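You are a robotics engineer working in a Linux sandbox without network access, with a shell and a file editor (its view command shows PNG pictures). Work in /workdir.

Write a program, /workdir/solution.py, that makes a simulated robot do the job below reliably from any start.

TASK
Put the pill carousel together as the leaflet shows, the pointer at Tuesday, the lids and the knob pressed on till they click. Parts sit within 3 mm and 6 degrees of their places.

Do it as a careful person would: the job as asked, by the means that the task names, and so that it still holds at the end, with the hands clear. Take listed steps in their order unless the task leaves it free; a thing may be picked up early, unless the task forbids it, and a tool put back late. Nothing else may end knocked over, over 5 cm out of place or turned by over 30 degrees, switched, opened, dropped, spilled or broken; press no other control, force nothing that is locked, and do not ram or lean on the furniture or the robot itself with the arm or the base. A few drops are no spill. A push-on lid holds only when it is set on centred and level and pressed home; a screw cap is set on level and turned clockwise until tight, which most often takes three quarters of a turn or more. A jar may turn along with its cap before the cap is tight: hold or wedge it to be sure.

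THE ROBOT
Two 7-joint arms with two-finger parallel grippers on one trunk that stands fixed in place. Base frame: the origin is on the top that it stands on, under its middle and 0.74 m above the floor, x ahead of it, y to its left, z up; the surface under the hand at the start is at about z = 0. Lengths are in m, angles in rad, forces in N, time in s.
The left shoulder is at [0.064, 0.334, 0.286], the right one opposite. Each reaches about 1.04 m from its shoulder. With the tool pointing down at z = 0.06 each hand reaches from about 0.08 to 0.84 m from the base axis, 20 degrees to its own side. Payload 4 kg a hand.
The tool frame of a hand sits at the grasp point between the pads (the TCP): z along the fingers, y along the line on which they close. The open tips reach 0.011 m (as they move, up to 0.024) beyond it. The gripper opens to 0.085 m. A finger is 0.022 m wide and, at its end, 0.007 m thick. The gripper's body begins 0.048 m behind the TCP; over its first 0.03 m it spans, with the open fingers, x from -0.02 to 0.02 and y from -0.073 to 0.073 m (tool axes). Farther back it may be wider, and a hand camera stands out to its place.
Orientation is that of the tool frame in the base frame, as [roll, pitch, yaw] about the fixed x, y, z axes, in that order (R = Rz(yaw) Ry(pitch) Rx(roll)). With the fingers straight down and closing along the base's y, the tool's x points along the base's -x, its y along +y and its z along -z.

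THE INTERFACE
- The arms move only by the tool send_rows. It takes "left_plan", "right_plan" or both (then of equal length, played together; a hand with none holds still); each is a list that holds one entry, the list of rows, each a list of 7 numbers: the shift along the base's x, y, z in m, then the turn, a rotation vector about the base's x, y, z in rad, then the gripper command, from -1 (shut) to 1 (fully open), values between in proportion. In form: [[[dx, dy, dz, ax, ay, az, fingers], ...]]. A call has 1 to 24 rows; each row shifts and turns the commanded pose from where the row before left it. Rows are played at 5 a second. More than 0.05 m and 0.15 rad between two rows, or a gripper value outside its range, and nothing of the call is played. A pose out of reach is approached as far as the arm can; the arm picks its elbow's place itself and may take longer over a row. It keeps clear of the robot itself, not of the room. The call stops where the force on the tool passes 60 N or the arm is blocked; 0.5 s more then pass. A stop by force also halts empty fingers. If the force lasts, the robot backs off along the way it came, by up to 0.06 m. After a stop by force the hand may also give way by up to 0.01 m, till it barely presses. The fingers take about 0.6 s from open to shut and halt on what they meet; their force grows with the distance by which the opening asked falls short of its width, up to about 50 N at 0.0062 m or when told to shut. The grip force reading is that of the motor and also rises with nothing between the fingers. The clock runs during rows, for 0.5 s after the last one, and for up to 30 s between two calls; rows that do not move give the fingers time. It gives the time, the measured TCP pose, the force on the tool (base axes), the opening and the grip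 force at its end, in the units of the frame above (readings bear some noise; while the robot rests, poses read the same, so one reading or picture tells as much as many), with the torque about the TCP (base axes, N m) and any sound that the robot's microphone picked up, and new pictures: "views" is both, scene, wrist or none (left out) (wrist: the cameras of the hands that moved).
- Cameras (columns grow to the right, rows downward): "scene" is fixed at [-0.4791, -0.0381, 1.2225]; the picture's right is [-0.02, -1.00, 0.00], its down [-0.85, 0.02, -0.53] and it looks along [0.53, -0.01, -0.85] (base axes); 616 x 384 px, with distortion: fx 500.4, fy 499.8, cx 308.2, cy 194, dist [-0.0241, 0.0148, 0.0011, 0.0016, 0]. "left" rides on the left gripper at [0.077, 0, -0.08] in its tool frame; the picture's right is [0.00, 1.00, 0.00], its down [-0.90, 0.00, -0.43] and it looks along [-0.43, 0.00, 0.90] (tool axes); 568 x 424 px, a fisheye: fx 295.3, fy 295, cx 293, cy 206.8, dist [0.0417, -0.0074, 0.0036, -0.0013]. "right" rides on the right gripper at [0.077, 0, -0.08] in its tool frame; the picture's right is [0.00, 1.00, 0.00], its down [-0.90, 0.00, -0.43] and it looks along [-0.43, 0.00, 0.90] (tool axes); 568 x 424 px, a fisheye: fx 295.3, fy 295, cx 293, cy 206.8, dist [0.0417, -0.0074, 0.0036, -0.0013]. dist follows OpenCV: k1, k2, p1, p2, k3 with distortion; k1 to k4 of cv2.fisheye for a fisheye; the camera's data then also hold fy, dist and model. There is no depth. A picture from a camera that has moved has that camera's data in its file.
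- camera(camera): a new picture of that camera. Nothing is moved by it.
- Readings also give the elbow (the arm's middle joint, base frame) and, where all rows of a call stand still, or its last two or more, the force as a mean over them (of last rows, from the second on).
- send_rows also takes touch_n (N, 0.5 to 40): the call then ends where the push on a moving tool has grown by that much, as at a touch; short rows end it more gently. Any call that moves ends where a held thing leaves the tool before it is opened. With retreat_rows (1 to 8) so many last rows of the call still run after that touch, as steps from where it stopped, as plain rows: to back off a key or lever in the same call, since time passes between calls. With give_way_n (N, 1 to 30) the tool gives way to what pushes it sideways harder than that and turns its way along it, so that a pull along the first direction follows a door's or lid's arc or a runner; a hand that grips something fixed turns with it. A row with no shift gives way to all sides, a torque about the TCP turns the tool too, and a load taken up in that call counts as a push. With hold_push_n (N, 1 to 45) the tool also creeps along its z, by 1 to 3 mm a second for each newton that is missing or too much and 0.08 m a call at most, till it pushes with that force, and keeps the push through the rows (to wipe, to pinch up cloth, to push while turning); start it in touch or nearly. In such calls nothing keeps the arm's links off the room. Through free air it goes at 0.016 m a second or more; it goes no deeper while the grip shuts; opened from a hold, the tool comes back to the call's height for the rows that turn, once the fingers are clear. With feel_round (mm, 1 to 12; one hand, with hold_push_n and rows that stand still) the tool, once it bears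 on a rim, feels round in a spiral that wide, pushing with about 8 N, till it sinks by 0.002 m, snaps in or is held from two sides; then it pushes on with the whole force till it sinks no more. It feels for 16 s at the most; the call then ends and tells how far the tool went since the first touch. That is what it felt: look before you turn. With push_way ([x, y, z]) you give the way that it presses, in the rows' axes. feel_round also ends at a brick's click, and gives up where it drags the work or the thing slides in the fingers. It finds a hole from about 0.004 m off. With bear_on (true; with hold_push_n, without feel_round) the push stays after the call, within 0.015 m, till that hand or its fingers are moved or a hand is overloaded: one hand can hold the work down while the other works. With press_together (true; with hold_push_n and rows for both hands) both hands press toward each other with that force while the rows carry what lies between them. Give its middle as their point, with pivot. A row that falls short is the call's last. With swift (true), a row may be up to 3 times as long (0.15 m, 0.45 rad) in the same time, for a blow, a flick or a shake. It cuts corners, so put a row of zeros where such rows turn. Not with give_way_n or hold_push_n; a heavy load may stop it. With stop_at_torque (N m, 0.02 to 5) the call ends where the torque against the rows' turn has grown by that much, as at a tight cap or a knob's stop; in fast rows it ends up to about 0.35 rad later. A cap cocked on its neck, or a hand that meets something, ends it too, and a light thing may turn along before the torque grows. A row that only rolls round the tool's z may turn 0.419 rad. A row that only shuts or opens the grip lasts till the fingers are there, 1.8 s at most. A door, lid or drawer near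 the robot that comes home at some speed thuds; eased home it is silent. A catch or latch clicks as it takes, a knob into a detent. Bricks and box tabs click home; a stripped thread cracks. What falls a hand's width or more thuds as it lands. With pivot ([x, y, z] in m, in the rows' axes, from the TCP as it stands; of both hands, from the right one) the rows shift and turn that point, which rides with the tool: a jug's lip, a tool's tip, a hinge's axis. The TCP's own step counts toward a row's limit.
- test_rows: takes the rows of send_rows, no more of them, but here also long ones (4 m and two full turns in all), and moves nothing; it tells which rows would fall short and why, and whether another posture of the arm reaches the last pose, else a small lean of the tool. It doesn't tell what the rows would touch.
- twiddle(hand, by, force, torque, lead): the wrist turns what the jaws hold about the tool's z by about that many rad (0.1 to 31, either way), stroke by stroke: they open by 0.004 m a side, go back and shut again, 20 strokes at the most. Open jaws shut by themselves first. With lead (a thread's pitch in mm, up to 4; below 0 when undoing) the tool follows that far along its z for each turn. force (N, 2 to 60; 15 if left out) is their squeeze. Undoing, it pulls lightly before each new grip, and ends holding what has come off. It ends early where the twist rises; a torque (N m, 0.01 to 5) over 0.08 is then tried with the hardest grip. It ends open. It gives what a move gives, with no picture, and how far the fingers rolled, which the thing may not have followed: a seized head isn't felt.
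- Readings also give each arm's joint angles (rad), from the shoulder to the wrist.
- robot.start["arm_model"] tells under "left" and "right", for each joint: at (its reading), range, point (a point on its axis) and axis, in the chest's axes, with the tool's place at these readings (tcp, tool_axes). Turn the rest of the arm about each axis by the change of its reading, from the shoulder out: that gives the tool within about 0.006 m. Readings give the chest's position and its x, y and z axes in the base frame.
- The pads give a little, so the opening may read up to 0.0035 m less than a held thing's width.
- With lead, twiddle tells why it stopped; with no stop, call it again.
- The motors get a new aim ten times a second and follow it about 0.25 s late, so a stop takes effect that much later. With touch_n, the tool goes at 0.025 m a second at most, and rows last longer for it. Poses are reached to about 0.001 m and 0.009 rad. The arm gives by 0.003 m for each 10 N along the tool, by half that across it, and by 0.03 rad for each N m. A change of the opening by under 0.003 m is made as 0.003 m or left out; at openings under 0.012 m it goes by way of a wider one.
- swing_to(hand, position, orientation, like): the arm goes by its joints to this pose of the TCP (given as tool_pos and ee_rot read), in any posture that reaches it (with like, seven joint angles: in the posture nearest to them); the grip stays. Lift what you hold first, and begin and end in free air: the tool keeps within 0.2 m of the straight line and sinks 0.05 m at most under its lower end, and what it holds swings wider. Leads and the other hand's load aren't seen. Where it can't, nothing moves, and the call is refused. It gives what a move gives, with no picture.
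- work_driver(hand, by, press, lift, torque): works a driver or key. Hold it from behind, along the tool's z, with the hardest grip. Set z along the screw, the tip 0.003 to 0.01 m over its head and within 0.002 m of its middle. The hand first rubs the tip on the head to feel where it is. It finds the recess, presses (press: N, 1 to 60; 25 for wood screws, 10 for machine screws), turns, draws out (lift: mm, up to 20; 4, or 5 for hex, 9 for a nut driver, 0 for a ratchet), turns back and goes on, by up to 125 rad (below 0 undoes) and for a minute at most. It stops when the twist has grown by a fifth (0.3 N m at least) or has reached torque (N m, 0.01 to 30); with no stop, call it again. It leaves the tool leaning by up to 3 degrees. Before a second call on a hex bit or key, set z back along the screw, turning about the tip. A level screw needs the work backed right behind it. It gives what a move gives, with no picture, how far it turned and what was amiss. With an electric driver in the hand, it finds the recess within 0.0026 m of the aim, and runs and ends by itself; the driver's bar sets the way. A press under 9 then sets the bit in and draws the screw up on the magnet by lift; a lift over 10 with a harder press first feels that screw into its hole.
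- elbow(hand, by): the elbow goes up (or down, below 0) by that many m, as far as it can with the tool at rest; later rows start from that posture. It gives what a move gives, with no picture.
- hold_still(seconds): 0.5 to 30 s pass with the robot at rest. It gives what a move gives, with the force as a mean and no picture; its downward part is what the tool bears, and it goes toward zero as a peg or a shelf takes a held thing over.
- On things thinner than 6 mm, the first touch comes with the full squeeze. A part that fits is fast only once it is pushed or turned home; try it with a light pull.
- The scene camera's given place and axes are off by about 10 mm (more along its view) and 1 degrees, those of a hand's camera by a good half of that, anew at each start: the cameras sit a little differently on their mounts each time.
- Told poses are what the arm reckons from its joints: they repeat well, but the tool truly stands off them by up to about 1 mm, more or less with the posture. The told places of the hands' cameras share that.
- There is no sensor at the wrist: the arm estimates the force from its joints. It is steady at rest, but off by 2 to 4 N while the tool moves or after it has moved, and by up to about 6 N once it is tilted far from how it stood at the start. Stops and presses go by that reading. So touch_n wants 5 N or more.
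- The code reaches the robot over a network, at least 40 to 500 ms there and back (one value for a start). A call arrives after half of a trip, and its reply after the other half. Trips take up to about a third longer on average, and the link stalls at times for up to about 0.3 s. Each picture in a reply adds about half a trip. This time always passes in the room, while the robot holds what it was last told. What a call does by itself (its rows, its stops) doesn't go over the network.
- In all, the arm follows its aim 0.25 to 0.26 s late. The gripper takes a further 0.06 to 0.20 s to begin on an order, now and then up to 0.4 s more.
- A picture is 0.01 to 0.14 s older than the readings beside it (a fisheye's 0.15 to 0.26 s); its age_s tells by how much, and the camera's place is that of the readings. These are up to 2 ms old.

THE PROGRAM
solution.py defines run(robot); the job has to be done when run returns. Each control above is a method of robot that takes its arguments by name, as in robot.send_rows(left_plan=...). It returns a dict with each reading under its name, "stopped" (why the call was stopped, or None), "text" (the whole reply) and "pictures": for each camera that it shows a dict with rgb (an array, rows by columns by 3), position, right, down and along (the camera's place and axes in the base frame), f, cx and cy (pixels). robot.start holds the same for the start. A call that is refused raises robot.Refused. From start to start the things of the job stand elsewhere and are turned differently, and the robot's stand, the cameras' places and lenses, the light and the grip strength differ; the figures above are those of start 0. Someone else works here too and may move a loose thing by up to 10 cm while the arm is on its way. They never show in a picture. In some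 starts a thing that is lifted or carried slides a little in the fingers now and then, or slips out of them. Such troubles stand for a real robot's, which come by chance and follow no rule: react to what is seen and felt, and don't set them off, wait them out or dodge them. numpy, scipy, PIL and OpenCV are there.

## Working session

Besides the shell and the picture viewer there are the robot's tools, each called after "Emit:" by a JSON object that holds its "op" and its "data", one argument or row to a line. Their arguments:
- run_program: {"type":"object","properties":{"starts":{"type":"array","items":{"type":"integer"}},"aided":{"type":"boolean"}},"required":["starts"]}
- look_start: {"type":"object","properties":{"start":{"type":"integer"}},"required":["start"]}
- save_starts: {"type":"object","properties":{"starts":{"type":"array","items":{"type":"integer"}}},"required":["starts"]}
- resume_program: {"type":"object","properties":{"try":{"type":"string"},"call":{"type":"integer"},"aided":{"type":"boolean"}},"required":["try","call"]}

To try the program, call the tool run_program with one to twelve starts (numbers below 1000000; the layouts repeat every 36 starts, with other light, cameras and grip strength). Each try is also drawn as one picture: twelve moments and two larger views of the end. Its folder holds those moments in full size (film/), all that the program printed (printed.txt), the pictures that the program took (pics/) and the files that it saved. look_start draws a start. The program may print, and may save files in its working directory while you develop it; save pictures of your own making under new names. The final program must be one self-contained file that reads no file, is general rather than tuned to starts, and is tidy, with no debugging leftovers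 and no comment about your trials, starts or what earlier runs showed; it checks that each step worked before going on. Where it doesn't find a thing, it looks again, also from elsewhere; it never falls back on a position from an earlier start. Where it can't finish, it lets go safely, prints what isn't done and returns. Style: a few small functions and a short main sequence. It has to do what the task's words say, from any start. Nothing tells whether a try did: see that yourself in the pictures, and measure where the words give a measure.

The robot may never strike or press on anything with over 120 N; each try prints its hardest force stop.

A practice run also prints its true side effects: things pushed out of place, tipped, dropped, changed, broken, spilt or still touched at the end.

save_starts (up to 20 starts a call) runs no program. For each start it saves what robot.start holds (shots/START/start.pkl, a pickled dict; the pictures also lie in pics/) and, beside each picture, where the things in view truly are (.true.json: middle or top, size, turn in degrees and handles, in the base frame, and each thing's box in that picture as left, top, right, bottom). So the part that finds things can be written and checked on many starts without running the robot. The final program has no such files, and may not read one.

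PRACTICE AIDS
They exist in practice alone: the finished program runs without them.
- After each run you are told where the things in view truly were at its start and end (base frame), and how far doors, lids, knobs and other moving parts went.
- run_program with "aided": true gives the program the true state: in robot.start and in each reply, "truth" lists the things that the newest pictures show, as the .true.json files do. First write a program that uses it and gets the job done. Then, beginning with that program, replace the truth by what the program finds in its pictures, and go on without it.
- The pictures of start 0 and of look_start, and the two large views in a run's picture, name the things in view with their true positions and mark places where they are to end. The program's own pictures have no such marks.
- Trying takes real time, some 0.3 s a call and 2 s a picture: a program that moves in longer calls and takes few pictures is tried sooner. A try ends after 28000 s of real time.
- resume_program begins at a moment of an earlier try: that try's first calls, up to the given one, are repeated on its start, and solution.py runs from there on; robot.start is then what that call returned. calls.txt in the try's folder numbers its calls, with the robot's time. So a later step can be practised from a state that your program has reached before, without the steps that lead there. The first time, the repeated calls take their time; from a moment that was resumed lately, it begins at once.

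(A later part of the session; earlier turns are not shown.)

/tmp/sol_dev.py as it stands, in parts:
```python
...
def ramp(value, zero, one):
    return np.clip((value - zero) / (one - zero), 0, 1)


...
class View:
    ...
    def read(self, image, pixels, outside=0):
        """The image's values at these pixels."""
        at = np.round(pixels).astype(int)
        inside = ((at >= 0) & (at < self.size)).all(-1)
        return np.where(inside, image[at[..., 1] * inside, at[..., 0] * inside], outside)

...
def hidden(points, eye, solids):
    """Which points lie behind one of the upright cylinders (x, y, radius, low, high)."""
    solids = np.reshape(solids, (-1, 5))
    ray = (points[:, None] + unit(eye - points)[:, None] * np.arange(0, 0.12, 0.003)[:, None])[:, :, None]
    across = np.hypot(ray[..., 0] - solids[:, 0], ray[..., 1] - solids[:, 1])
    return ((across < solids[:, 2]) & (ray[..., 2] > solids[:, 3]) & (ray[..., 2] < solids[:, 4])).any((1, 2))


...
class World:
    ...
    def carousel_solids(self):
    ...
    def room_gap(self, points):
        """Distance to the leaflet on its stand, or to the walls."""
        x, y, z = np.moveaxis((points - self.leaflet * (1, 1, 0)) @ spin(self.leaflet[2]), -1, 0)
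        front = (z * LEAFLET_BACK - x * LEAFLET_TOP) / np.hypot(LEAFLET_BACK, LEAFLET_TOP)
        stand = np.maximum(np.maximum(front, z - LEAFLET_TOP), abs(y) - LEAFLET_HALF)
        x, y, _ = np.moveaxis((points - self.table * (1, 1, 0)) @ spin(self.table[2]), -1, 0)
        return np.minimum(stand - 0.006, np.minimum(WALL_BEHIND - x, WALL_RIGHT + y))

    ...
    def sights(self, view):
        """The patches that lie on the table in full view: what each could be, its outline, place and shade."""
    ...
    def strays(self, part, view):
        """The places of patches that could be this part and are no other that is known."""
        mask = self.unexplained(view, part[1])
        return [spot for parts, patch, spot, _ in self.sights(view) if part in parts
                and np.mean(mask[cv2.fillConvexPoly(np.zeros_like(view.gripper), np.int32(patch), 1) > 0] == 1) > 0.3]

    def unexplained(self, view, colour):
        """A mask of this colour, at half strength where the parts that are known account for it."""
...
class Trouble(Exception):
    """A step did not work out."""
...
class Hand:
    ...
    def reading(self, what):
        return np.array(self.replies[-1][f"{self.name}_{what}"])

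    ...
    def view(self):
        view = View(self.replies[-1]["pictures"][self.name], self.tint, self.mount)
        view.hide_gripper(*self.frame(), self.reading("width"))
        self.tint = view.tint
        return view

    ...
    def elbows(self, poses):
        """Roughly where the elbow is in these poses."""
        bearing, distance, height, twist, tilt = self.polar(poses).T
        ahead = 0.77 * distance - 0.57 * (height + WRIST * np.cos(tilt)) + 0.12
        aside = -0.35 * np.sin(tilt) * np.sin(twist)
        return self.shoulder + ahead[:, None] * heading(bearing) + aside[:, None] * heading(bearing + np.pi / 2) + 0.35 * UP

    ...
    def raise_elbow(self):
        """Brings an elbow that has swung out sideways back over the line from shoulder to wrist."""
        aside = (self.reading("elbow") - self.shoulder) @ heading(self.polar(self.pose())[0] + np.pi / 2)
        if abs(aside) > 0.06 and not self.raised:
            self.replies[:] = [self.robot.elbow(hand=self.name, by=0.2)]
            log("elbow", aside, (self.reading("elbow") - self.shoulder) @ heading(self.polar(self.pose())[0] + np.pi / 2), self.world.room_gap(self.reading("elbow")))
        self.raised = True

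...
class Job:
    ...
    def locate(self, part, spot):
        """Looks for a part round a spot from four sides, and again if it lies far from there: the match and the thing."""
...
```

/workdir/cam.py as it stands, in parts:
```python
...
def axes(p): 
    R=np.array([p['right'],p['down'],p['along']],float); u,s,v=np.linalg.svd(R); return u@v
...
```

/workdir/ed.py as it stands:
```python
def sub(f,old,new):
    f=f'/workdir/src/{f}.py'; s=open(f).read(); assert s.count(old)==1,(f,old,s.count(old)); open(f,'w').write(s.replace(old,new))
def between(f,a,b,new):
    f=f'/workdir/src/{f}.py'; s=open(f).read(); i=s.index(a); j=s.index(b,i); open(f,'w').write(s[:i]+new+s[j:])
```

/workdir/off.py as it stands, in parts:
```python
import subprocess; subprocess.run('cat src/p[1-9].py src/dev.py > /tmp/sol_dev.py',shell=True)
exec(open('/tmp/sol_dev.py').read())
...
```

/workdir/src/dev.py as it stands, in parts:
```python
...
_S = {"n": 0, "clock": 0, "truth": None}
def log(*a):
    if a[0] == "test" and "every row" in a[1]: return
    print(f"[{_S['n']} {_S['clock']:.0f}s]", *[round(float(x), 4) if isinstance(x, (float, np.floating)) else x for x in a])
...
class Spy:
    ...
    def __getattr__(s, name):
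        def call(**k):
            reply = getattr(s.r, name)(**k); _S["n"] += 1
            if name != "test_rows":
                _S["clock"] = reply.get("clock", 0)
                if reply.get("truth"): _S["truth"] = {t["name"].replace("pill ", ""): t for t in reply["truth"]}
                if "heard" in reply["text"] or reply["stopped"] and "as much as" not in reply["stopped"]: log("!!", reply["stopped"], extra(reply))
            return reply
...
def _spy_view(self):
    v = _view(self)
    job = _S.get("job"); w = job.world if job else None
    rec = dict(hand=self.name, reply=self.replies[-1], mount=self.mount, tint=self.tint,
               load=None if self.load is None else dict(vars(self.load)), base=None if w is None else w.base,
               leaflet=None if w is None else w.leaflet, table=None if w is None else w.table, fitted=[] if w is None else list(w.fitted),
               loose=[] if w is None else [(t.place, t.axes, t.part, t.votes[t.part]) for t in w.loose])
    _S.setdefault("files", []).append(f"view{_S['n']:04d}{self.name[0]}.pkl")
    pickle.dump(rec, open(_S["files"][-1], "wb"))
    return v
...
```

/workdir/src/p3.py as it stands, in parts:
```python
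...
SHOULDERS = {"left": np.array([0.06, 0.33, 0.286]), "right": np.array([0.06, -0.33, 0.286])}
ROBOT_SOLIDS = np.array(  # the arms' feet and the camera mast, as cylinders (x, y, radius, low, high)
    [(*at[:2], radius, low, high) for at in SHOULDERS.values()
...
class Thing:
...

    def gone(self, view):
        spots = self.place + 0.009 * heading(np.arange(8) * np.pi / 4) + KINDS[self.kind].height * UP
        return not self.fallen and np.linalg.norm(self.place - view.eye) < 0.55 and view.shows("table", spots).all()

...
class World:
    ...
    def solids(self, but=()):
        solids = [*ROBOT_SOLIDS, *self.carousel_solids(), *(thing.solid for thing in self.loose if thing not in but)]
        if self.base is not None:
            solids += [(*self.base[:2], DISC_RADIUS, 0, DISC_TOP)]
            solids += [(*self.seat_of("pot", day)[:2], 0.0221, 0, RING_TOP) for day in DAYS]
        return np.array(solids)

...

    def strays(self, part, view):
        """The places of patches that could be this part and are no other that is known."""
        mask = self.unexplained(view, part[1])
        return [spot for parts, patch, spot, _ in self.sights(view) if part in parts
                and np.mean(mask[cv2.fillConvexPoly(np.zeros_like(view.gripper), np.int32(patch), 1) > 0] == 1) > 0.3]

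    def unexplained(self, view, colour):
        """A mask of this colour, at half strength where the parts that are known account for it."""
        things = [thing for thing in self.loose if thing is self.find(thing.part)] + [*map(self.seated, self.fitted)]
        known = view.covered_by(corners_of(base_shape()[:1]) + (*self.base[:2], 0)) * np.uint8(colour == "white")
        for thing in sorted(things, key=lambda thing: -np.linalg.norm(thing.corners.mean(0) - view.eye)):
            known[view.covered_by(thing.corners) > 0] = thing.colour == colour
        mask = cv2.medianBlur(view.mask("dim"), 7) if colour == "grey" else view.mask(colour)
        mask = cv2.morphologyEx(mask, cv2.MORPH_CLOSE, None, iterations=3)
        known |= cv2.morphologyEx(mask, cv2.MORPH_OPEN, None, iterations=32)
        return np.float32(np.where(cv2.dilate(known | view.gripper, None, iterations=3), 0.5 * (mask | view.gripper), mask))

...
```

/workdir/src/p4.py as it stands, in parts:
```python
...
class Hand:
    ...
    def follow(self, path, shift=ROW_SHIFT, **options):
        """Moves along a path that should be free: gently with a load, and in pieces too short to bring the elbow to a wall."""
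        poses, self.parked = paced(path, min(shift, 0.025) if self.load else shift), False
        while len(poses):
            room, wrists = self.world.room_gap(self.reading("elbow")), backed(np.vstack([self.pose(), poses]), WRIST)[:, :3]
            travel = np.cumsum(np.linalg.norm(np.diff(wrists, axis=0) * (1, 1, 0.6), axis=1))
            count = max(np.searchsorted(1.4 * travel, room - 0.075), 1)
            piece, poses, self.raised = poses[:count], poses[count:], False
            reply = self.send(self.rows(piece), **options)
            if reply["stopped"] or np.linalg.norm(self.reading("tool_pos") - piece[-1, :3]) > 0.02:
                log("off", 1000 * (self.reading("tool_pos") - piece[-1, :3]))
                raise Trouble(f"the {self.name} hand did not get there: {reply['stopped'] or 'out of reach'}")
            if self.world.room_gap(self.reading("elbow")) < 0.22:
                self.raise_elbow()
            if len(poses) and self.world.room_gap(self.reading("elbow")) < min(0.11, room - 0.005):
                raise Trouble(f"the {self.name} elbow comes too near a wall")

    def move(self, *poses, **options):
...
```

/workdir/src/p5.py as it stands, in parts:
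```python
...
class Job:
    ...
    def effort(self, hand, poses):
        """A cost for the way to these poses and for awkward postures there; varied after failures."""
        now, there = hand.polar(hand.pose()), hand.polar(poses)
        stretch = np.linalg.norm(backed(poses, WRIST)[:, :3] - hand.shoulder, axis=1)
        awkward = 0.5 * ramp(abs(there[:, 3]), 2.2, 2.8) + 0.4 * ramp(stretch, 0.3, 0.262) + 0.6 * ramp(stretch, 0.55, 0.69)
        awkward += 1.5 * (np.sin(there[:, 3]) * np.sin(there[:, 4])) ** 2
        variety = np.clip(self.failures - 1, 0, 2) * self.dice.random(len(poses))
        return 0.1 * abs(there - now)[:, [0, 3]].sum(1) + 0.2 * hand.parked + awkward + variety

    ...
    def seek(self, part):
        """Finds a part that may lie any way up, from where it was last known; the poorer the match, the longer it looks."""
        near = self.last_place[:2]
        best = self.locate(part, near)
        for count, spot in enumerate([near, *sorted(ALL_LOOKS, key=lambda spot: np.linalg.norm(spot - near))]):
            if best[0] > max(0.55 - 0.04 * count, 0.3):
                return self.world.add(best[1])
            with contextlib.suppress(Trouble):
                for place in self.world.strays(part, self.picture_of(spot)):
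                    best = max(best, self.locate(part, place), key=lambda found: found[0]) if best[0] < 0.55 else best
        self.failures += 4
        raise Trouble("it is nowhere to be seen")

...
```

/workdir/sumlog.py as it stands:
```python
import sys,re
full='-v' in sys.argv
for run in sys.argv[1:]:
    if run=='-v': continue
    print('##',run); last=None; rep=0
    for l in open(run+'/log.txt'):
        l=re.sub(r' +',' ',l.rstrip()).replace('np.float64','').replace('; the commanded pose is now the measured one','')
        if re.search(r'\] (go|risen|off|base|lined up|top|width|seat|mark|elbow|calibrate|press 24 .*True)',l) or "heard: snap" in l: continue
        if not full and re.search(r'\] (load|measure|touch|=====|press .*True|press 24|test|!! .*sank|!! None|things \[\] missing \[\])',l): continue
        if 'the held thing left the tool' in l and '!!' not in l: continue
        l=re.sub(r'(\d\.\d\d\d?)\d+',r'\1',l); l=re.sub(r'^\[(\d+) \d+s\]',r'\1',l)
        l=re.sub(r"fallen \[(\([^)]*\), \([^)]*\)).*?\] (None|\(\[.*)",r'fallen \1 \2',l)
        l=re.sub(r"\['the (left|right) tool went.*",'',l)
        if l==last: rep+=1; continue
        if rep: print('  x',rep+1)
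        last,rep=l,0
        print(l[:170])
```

View /workdir/v/t67.png

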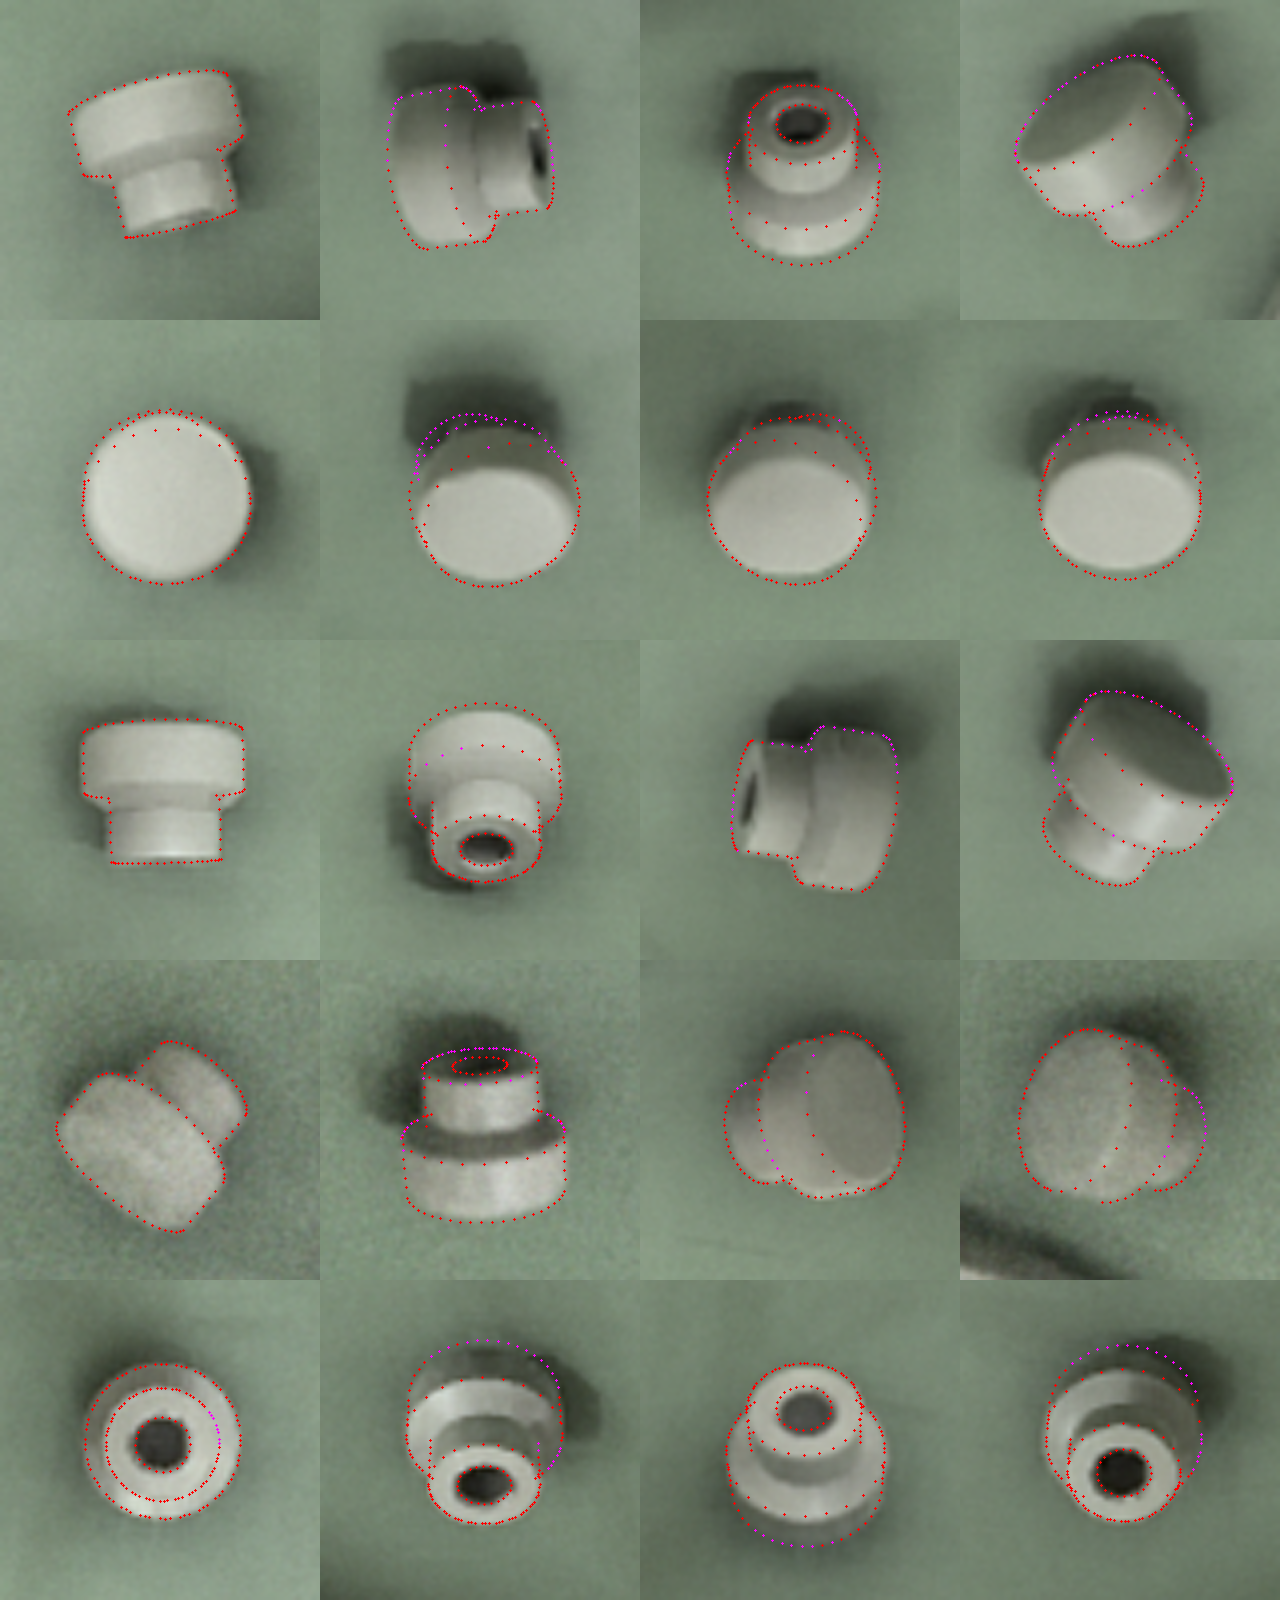

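```bash
cd /workdir; python3 - <<'E'
from ed import *
sub('p4','''            if self.world.room_gap(self.reading("elbow")) < 0.22:
                self.raise_elbow()
            if len(poses) and self.world.room_gap(self.reading("elbow")) < min(0.11, room - 0.005):
                raise Trouble(f"the {self.name} elbow comes too near a wall")
''','''            if len(poses) and self.world.room_gap(self.reading("elbow")) < 0.2:
                self.raise_elbow()
                if self.world.room_gap(self.reading("elbow")) < min(0.11, room - 0.005):
                    raise Trouble(f"the {self.name} elbow comes too near a wall")
''')
sub('p5','''        awkward += 1.5 * (np.sin(there[:, 3]) * np.sin(there[:, 4])) ** 2
''','''        awkward += 1.5 * (np.sin(there[:, 3]) * np.sin(there[:, 4])) ** 2
        awkward += 2 * ramp(self.world.room_gap(hand.elbows(poses)), 0.2, 0.11)
''')
sub('p5','''                    best = max(best, self.locate(part, place), key=lambda found: found[0]) if best[0] < 0.55 else best
''','''                    if best[0] < 0.55:
                        match, thing = self.locate(part, place)
                        agreed = min(match, best[0]) > 0.3 and thing.lies_like(best[1])
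                        best = max(best, (match + 0.15 * agreed, thing), key=lambda found: found[0])
''')
sub('p3','''    def gone(self, view):''','''    def lies_like(self, other):
        return np.linalg.norm(self.place - other.place) < 0.005 and self.axes[:, 2] @ other.axes[:, 2] > 0.97

    def gone(self, view):''')
between('p3','''    def strays(self''','''    def unexplained''','''    def strays(self, part, view):
        """The places of patches that could be this part and are neither another that is known nor an arm's foot."""
        mask, spots = self.unexplained(view, part[1]), []
        for parts, patch, spot, _ in self.sights(view):
            inside = cv2.fillConvexPoly(np.zeros_like(view.gripper), np.int32(patch), 1) > 0
            on_arm = hidden(np.linspace(spot, view.eye, 5), view.eye, ARM_FEET).any()
            if part in parts and np.mean(mask[inside] == 1) > 0.3 and not on_arm:
                spots.append(spot)
        return spots

''')
between('p3','ROBOT_SOLIDS = ','YAWS =','''ARM_FEET = [(*at[:2], radius, low, high) for at in SHOULDERS.values()  # as cylinders (x, y, radius, low, high)
            for radius, low, high in ((0.05, 0, 0.24), (0.075, 0.24, 0.34))]
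CAMERA_MAST = ([(0, 0, 0.052, 0, 0.05), (0, 0, 0.04, 0, 0.09)]
               + [(x, 0, 0.034, 0.08, 0.125) for x in (-0.09, -0.06, -0.03, 0, 0.02, 0.045)]
               + [(-0.012 - 0.107 * z, 0, 0.028, z, z + 0.2) for z in (0.12, 0.32, 0.52)])
''')
sub('p3','solids = [*ROBOT_SOLIDS, *self.carousel_solids(), *(thing.solid for thing in self.loose if thing not in but)]','solids = ARM_FEET + CAMERA_MAST + self.carousel_solids() + [thing.solid for thing in self.loose if thing not in but]')
s=open('src/dev.py').read()
s=s.replace('''                if reply.get("truth")''','''                job = _S.get("job")
                for k in SHOULDERS if job else ():
                    g = job.world.room_gap(np.array(reply[k + "_elbow"]))
                    if g < _S.get("least", 0.15) - 0.005: _S["least"] = g; log("near wall", k, g)
                if reply.get("truth")''')
open('src/dev.py','w').write(s)
E
grep -n ROBOT_SOLIDS src/*.py; sh build.sh dev exp
```

```text
1637 solution.py
```

Emit:
{"op": "run_program", "data": {
  "starts": [35,0,34,21],
  "aided": true
}}

```text
start 35: the program ran to its end; ended at 1501 s after 993 calls; force stops 0; side effects: none; picture: runs/023_start35/film.png
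truly, at the start (base frame, m): carousel base middle [0.291, 0.034, 0.04], turned 82.0 degrees; red pill pot middle [0.305, 0.34, 0.021], turned -8.0 degrees; orange pill pot middle [0.227, 0.341, 0.021], turned -45.0 degrees; yellow pill pot middle [0.349, 0.409, 0.021], turned -2.0 degrees; green pill pot middle [0.341, 0.247, 0.021], turned 95.0 degrees; blue pill pot middle [0.067, 0.163, 0.021], turned 157.0 degrees; purple pill pot middle [0.441, 0.306, 0.021], turned -59.0 degrees; pink pill pot middle [0.157, 0.397, 0.021], turned -175.0 degrees; grey column middle [0.4, 0.188, 0.023], turned -99.0 degrees; black pointer middle [0.466, -0.261, 0.005], turned 123.0 degrees; red lid middle [0.142, -0.219, 0.006], turned -51.0 degrees; orange lid middle [0.393, -0.173, 0.006], turned -116.0 degrees; yellow lid middle [0.325, -0.153, 0.006], turned -87.0 degrees; green lid middle [0.33, -0.358, 0.006], turned 108.0 degrees; blue lid middle [0.113, -0.082, 0.006], turned 45.0 degrees; purple lid middle [0.307, -0.228, 0.006], turned -112.0 degrees
truly, at the end (base frame, m): carousel base middle [0.291, 0.034, 0.04], turned 82.0 degrees; red pill pot middle [0.286, 0.1, 0.037], turned -56.0 degrees; orange pill pot middle [0.339, 0.08, 0.037], turned -90.0 degrees; yellow pill pot middle [0.356, 0.025, 0.037], turned -64.0 degrees; green pill pot middle [0.325, -0.022, 0.037], turned 66.0 degrees; blue pill pot middle [0.268, -0.028, 0.037], turned 142.0 degrees; purple pill pot middle [0.228, 0.014, 0.037], turned -134.0 degrees; pink pill pot middle [0.237, 0.071, 0.037], turned 155.0 degrees; grey column middle [0.292, 0.034, 0.039], turned -128.0 degrees; black pointer middle [0.307, 0.032, 0.067], turned 83.0 degrees; red lid middle [0.286, 0.1, 0.056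], turned 38.0 degrees; orange lid middle [0.339, 0.08, 0.056], turned -86.0 degrees; yellow lid middle [0.356, 0.025, 0.056], turned -119.0 degrees; green lid middle [0.325, -0.022, 0.056], turned -147.0 degrees; blue lid middle [0.268, -0.028, 0.056], turned 75.0 degrees; purple lid middle [0.228, 0.014, 0.056], turned 173.0 degrees
real 1724 cpu 114

start 0: the program ran to its end; ended at 1579 s after 953 calls; force stops 0; side effects: none; picture: runs/023_start0/film.png
truly, at the start (base frame, m): carousel base middle [0.245, -0.128, 0.04], turned 37.0 degrees; red pill pot middle [0.184, 0.295, 0.021], turned 140.0 degrees; orange pill pot middle [0.01, -0.201, 0.021], turned 167.0 degrees; yellow pill pot middle [-0.094, -0.016, 0.021], turned 45.0 degrees; green pill pot middle [0.213, 0.118, 0.021], turned -120.0 degrees; blue pill pot middle [0.119, 0.235, 0.021], turned -94.0 degrees; purple pill pot middle [0.178, 0.2, 0.021], turned 148.0 degrees; pink pill pot middle [0.056, 0.097, 0.021], turned 32.0 degrees; grey column middle [0.154, 0.066, 0.023], turned 88.0 degrees; black pointer middle [0.696, -0.306, 0.005], turned 102.0 degrees; red lid middle [0.392, -0.44, 0.006], turned 129.0 degrees; orange lid middle [0.477, -0.204, 0.006], turned -49.0 degrees; yellow lid middle [0.394, -0.262, 0.006], turned 37.0 degrees; green lid middle [0.588, -0.359, 0.006], turned 5.0 degrees; blue lid middle [0.16, -0.311, 0.006], turned 58.0 degrees; purple lid middle [0.575, -0.209, 0.006], turned -45.0 degrees
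truly, at the end (base frame, m): carousel base middle [0.245, -0.127, 0.04], turned 37.0 degrees; red pill pot middle [0.288, -0.076, 0.037], turned -92.0 degrees; orange pill pot middle [0.312, -0.129, 0.037], turned -179.0 degrees; yellow pill pot middle [0.285, -0.18, 0.037], turned -45.0 degrees; green pill pot middle [0.229, -0.191, 0.037], turned -135.0 degrees; blue pill pot middle [0.185, -0.153, 0.037], turned 7.0 degrees; purple pill pot middle [0.187, -0.097, 0.037], turned 134.0 degrees; pink pill pot middle [0.232, -0.062, 0.037], turned -28.0 degrees; grey column middle [0.245, -0.128, 0.039], turned -82.0 degrees; black pointer middle [0.255, -0.14, 0.067], turned 34.0 degrees; red lid middle [0.288, -0.076, 0.056], turned -105.0 degrees; orange lid middle [0.312, -0.129, 0.056], turned -33.0 degrees; yellow lid middle [0.285, -0.18, 0.056], turned -8.0 degrees; green lid middle [0.229, -0.191, 0.056], turned 171.0 degrees; blue lid middle [0.185, -0.153, 0.056], turned 134.0 degrees; purple lid middle [0.187, -0.097, 0.056], turned 45.0 degrees
real 1885 cpu 136

start 34: the program ran to its end; ended at 1833 s after 1249 calls; force stops 0; side effects: none; picture: runs/023_start34/film.png
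truly, at the start (base frame, m): carousel base middle [0.307, 0.119, 0.04], turned -91.0 degrees; red pill pot middle [0.393, 0.53, 0.021], turned -67.0 degrees; orange pill pot middle [0.406, 0.321, 0.021], turned 85.0 degrees; yellow pill pot middle [0.584, 0.455, 0.021], turned 126.0 degrees; green pill pot middle [0.222, 0.308, 0.021], turned 134.0 degrees; blue pill pot middle [0.22, 0.56, 0.021], turned 178.0 degrees; purple pill pot middle [0.231, 0.484, 0.021], turned -60.0 degrees; pink pill pot middle [0.448, 0.436, 0.021], turned 164.0 degrees; grey column middle [0.14, 0.145, 0.023], turned -179.0 degrees; black pointer middle [0.584, -0.161, 0.005], turned 117.0 degrees; red lid middle [0.116, -0.066, 0.006], turned -7.0 degrees; orange lid middle [0.416, -0.081, 0.006], turned -140.0 degrees; yellow lid middle [0.343, -0.031, 0.006], turned 2.0 degrees; green lid middle [0.444, -0.171, 0.006], turned 90.0 degrees; blue lid middle [0.247, -0.075, 0.006], turned 77.0 degrees; purple lid middle [0.272, -0.189, 0.006], turned 104.0 degrees
truly, at the end (base frame, m): carousel base middle [0.307, 0.119, 0.04], turned -91.0 degrees; red pill pot middle [0.321, 0.055, 0.037], turned -157.0 degrees; orange pill pot middle [0.265, 0.069, 0.037], turned 10.0 degrees; yellow pill pot middle [0.241, 0.12, 0.037], turned 52.0 degrees; green pill pot middle [0.267, 0.173, 0.037], turned 119.0 degrees; blue pill pot middle [0.323, 0.183, 0.037], turned 89.0 degrees; purple pill pot middle [0.367, 0.147, 0.037], turned -104.0 degrees; pink pill pot middle [0.366, 0.09, 0.037], turned 29.0 degrees; grey column middle [0.307, 0.119, 0.039], turned 170.0 degrees; black pointer middle [0.293, 0.113, 0.066], turned -66.0 degrees; red lid middle [0.321, 0.055, 0.056],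 turned -23.0 degrees; orange lid middle [0.265, 0.069, 0.056], turned -80.0 degrees; yellow lid middle [0.241, 0.12, 0.056], turned 87.0 degrees; green lid middle [0.267, 0.173, 0.056], turned -136.0 degrees; blue lid middle [0.323, 0.183, 0.056], turned 16.0 degrees; purple lid middle [0.367, 0.147, 0.056], turned 149.0 degrees
real 1979 cpu 160

start 21: the program ran to its end; ended at 1583 s after 1066 calls; force stops 0; side effects: none; picture: runs/023_start21/film.png
truly, at the start (base frame, m): carousel base middle [0.3, 0.02, 0.04], turned -90.0 degrees; red pill pot middle [0.2, 0.197, 0.021], turned -20.0 degrees; orange pill pot middle [0.458, -0.017, 0.021], turned 49.0 degrees; yellow pill pot middle [0.423, 0.456, 0.021], turned -177.0 degrees; green pill pot middle [0.149, 0.279, 0.021], turned 83.0 degrees; blue pill pot middle [0.267, 0.297, 0.021], turned -149.0 degrees; purple pill pot middle [0.318, 0.213, 0.021], turned 155.0 degrees; pink pill pot middle [0.223, 0.407, 0.021], turned -176.0 degrees; grey column middle [0.409, 0.3, 0.023], turned -141.0 degrees; black pointer middle [0.512, -0.235, 0.005], turned -113.0 degrees; red lid middle [0.041, -0.204, 0.006], turned 127.0 degrees; orange lid middle [0.276, -0.225, 0.006], turned -68.0 degrees; yellow lid middle [0.31, -0.146, 0.006], turned 40.0 degrees; green lid middle [0.399, -0.335, 0.006], turned -177.0 degrees; blue lid middle [0.158, -0.192, 0.006], turned -156.0 degrees; purple lid middle [0.404, -0.224, 0.006], turned -52.0 degrees
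truly, at the end (base frame, m): carousel base middle [0.3, 0.02, 0.04], turned -90.0 degrees; orange pill pot middle [0.259, -0.032, 0.037], turned 79.0 degrees; yellow pill pot middle [0.234, 0.02, 0.037], turned -145.0 degrees; green pill pot middle [0.259, 0.072, 0.037], turned 66.0 degrees; blue pill pot middle [0.315, 0.085, 0.037], turned -132.0 degrees; purple pill pot middle [0.36, 0.049, 0.037], turned 139.0 degrees; grey column middle [0.3, 0.02, 0.039], turned 174.0 degrees; black pointer middle [0.285, 0.019, 0.067], turned -87.0 degrees; red lid middle [0.316, -0.044, 0.056], turned 157.0 degrees; orange lid middle [0.259, -0.032, 0.056], turned -46.0 degrees; yellow lid middle [0.234, 0.02, 0.056], turned 70.0 degrees; green lid middle [0.259, 0.072, 0.056], turned -179.0 degrees; blue lid middle [0.315, 0.085, 0.056], turned -36.0 degrees; purple lid middle [0.36, 0.049, 0.056], turned -66.0 degrees; pink lid middle [0.36, -0.009, 0.056], turned -70.0 degrees; white knob middle [0.3, 0.053, 0.032], turned 41.0 degrees
real 1793 cpu 136
```

```bash
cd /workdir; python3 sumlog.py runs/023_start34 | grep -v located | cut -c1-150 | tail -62
```

```text
## runs/023_start34
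74 things [('grey', 'column', [-0.06, 0.25], (1.3))] missing []
257 DROP ('lid', 'green') [0.233 0.087 0.098 0.02 0.00 ] 0.080
278 fallen (0.55, 32), (0.55, 148) ([0.24, 0.02, 0.01], [-0.00, 0.03], 134.0, 33)
291 fallen (0.63, 35), (0.62, 146) ([0.24, 0.02, 0.01], [-0.00, 0.03], 134.0, 33)
327 fallen (0.7, 4), (0.7, 176) ([0.15, -0.17, 0.00], [0.0, 0.01], -179.0, 0)
370 DROP ('lid', 'yellow') [ 0.25 0.150 0.098 -2.09 -0.00 ] 0.058
393 fallen (0.85, 176), (0.85, 4) ([0.16, 0.08, 0.00], [0.0, 0.01], -131.0, 180)
413 fallen (0.82, 6), (0.8, 174) ([0.16, 0.08, 0.00], [0.0, 0.01], -131.0, 180)
444 swing [ 1.21 0.66 -0.21 1.44 -2.94 -0.84 2.95] [ 0.32 -0.07 0.03 1.76 0.00 1.45 -0.03] [ 0.03 -0.34 0.704]
457 fallen (0.91, 92), (0.9, 91) ([0.21, 0.30, 0.02], [-0.00, 0.04], 150.0, 90)
495 fallen (0.75, 2), (0.74, 178) ([0.38, -0.20, 0.00], [0.0, 0.01], 42.0, 0)
564 DROP ('lid', 'red') [ 0.117 -0.066 0.098 -1.57 0.00 ] 0.265
590 fallen (0.58, 174), (0.58, 6) ([0.11, -0.06, 0.00], [0.0, 0.01], -8.0, 0)
657 DROP ('lid', 'purple') [ 0.44 0.005 0.09 -1.92 -0.00 ] 0.175
672 fallen (0.88, 1), (0.88, 179) ([0.42, -0.04, 0.00], [0.0, 0.01], 133.0, 0)
738 DROP ('pointer', 'black') [ 0.567 -0.167 0.122 0.46 0. ] 0.386
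754 fallen (0.82, 177), (0.81, 177) ([0.58, -0.16, 0.00], [0.0, 0.00], 93.0, 0)
781 pointer [0.000 0.000 6.270] 0.810 [0.48, 0.48, 0.78, 0.79, 0.81] ([0.29, 0.12, 0.06], [0.06, 0.07], -92.0, 0) ([0.30, 0.11, 0.04], [0.0, 0.08], -9
798 DROP ('knob', 'white') [ 0.276 0.127 0.126 -0.261 -0.30 ] 0.030
813 fallen (0.17, 37), (0.14, 86) None
white knob: it is nowhere to be seen
918 fallen (0.17, 91), (0.16, 87) None
1023 near wall right 0.140
white knob: it is nowhere to be seen
1068 fallen (0.11, 171), (0.1, 164) None
1105 fallen (0.18, 125), (0.18, 80) None
1118 fallen (0.2, 80), (0.19, 77) None
1132 fallen (0.21, 56), (0.19, 176) None
1178 near wall right 0.134
white knob: it is nowhere to be seen
Stopped: the white knob could not be fitted. Not fitted: white knob.
```

```bash
cd /workdir; python3 sumlog.py runs/023_start21 | grep -v located | cut -c1-140 | tail -32; for s in 35 0; do python3 sumlog.py runs/023_start$s | grep -v -E "located|fallen|DROP" | cut -c1-150; done
```

```text
## runs/023_start21
12 swing [ 3.06 -0.52 2.05 1.51 0.27 1.45 1.86] [ 0.45 -0.08 0.15 1.76 0.01 1.45 1.99] [0.033 0.349 0.704]
127 DROP ('pot', 'yellow') [0.277 0.246 0.134 1.18 0.00 ] 0.228
144 fallen (0.95, 90), (0.94, 90) ([0.35, 0.29, 0.01], [-0.00, 0.04], 93.0, 90)
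157 fallen (0.97, 91), (0.97, 90) ([0.35, 0.29, 0.01], [-0.00, 0.04], 93.0, 90)
189 fallen (0.92, 1), (0.92, 179) ([0.39, 0.33, 0.02], [0.0, 0.04], -99.0, 0)
243 DROP ('pot', 'red') [ 0.137 0.028 0.108 -0.538 0.00 ] 0.164
258 fallen (0.52, 4), (0.51, 177) ([0.12, 0.08, 0.02], [0.0, 0.04], -19.0, 0)
280 fallen (0.54, 178), (0.54, 2) ([0.12, 0.08, 0.02], [0.0, 0.04], -19.0, 0)
304 fallen (0.57, 2), (0.57, 178) ([0.12, 0.08, 0.02], [0.0, 0.04], -19.0, 0)
458 DROP ('lid', 'orange') [ 0.193 -0.143 0.098 -0.67 0.00 ] 0.197
478 fallen (0.92, 1), (0.92, 2) ([0.22, -0.18, 0.00], [0.0, 0.01], -61.0, 0)
639 DROP ('pointer', 'black') [ 0.432 -0.222 0.121 -0.67 0.00 ] 0.276
655 fallen (0.74, 3), (0.74, 177) ([0.47, -0.25, 0.00], [0.0, 0.00], 74.0, 0)
680 pointer [ 0.000 -0. 6.281] 0.88 [0.54, 0.54, 0.88, 0.88, 0.88] ([0.28, 0.02, 0.06], [0.06, 0.07], -90.0, 0) ([0.3, 0.02, 0.04], [0.0, 0.
695 DROP ('knob', 'white') [ 0.277 0.044 0.126 -0.78 -0.01 ] 0.034
709 fallen (0.18, 32), (0.17, 41) None
749 fallen (0.21, 83), (0.19, 98) None
white knob: it is nowhere to be seen
837 fallen (0.18, 8), (0.18, 7) None
887 fallen (0.19, 81), (0.19, 85) None
white knob: it is nowhere to be seen
964 fallen (0.17, 69), (0.16, 66) None
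1006 swing [-0.65 -0.3 -2.84 1.58 0.16 1.3 1.41] [ 0.19 -0.07 -0.09 1.76 -0.00 1.45 1.35] [ 0.028 -0.34 0.704]
1018 swing [-0.23 -0.26 -2.49 1.67 0.07 1.36 1.11] [ 0.23 -0.07 -0.05 1.76 -0.00 1.45 0.94] [ 0.02 -0.34 0.70]
white knob: it is nowhere to be seen
Stopped: the white knob could not be fitted. Not fitted: white knob.
## runs/023_start35
59 things [('grey', 'column', [-0.02, -0.36], (0.5))] missing []
619 pointer [ 0.000 -0.000 0.007] 0.718 [0.54, 0.55, 0.56, 0.65, 0.72] ([0.30, 0.03, 0.06], [0.06, 0.07], 83.0, 0) ([0.29, 0.03, 0.04], [0.0, 0.08], 8
white knob: it is nowhere to be seen
832 near wall right 0.12
838 swing [ 2.76 -0.42 2.82 1.38 -0.02 1.21 0.88] [ 0.32 -0.07 0.02 1.76 0.00 1.45 0.90] [ 0.030 -0.344 0.70 ]
white knob: it is nowhere to be seen
white knob: it is nowhere to be seen
Stopped: the white knob could not be fitted. Not fitted: white knob.
## runs/023_start0
yellow pot: it has to be put down and taken anew
black pointer: the fingers missed it
920 pointer [-0.00 0.000 -0.021] 0.637 [0.45, 0.47, 0.5, 0.63, 0.64] ([0.25, -0.14, 0.06], [0.06, 0.07], 34.0, 0) ([0.24, -0.12, 0.04], [0.0, 0.08], 3
951 pointer [-0.00 0.000 6.259] 0.828 [0.44, 0.56, 0.7, 0.82, 0.83] ([0.25, -0.14, 0.06], [0.06, 0.07], 34.0, 0) ([0.24, -0.12, 0.04], [0.0, 0.08], 37
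```

```bash
cd /workdir && ls && ls runs | tail -12 && wc -l src/*
```

```text
__pycache__
body.py
build.sh
cal5.pkl
cam.py
ed.py
elb.pkl
geo.py
held.pkl
hsv.pkl
lib0.py
mkres.py
off.py
pics
ptrhover.pkl
ptrviews.pkl
runs
shots
show.py
solution.py
src
src_v1
src_v2
src_v3
src_v4
start0
sumlog.py
t1.py
t10.py
t11.py
t12.py
t13.py
t14.py
t15.py
t16.py
t17.py
t18.py
t19.py
t2.py
t20.py
t21.py
t22.py
t23.py
t24.py
t25.py
t26.py
t27.py
t28.py
t29.py
t3.py
t30.py
t31.py
t32.py
t33.py
t34.py
t35.py
t36.py
t37.py
t38.py
t39.py
t4.py
t40.py
t41.py
t42.py
t43.py
t44.py
t45.py
t46.py
t47.py
t48.py
t49.py
t5.py
t50.py
t51.py
t52.py
t53.py
t54.py
t55.py
t56.py
t57.py
t58.py
t59.py
t6.py
t60.py
t61.py
t62.py
t63.py
t64.py
t65.py
t66.py
t67.py
t7.py
t8.py
t9.py
tables.pkl
v
020_start25
021_start0
021_start3
021_start34
021_start35
021_start4
021_start6
022_start35
023_start0
023_start21
023_start34
023_start35
   67 src/dev.py
   29 src/exp.py
   12 src/exp2.py
  146 src/p1.py
  218 src/p2.py
  365 src/p3.py
  287 src/p4.py
  525 src/p5.py
   18 src/x.py
   18 src/x1.py
 1685 total
```

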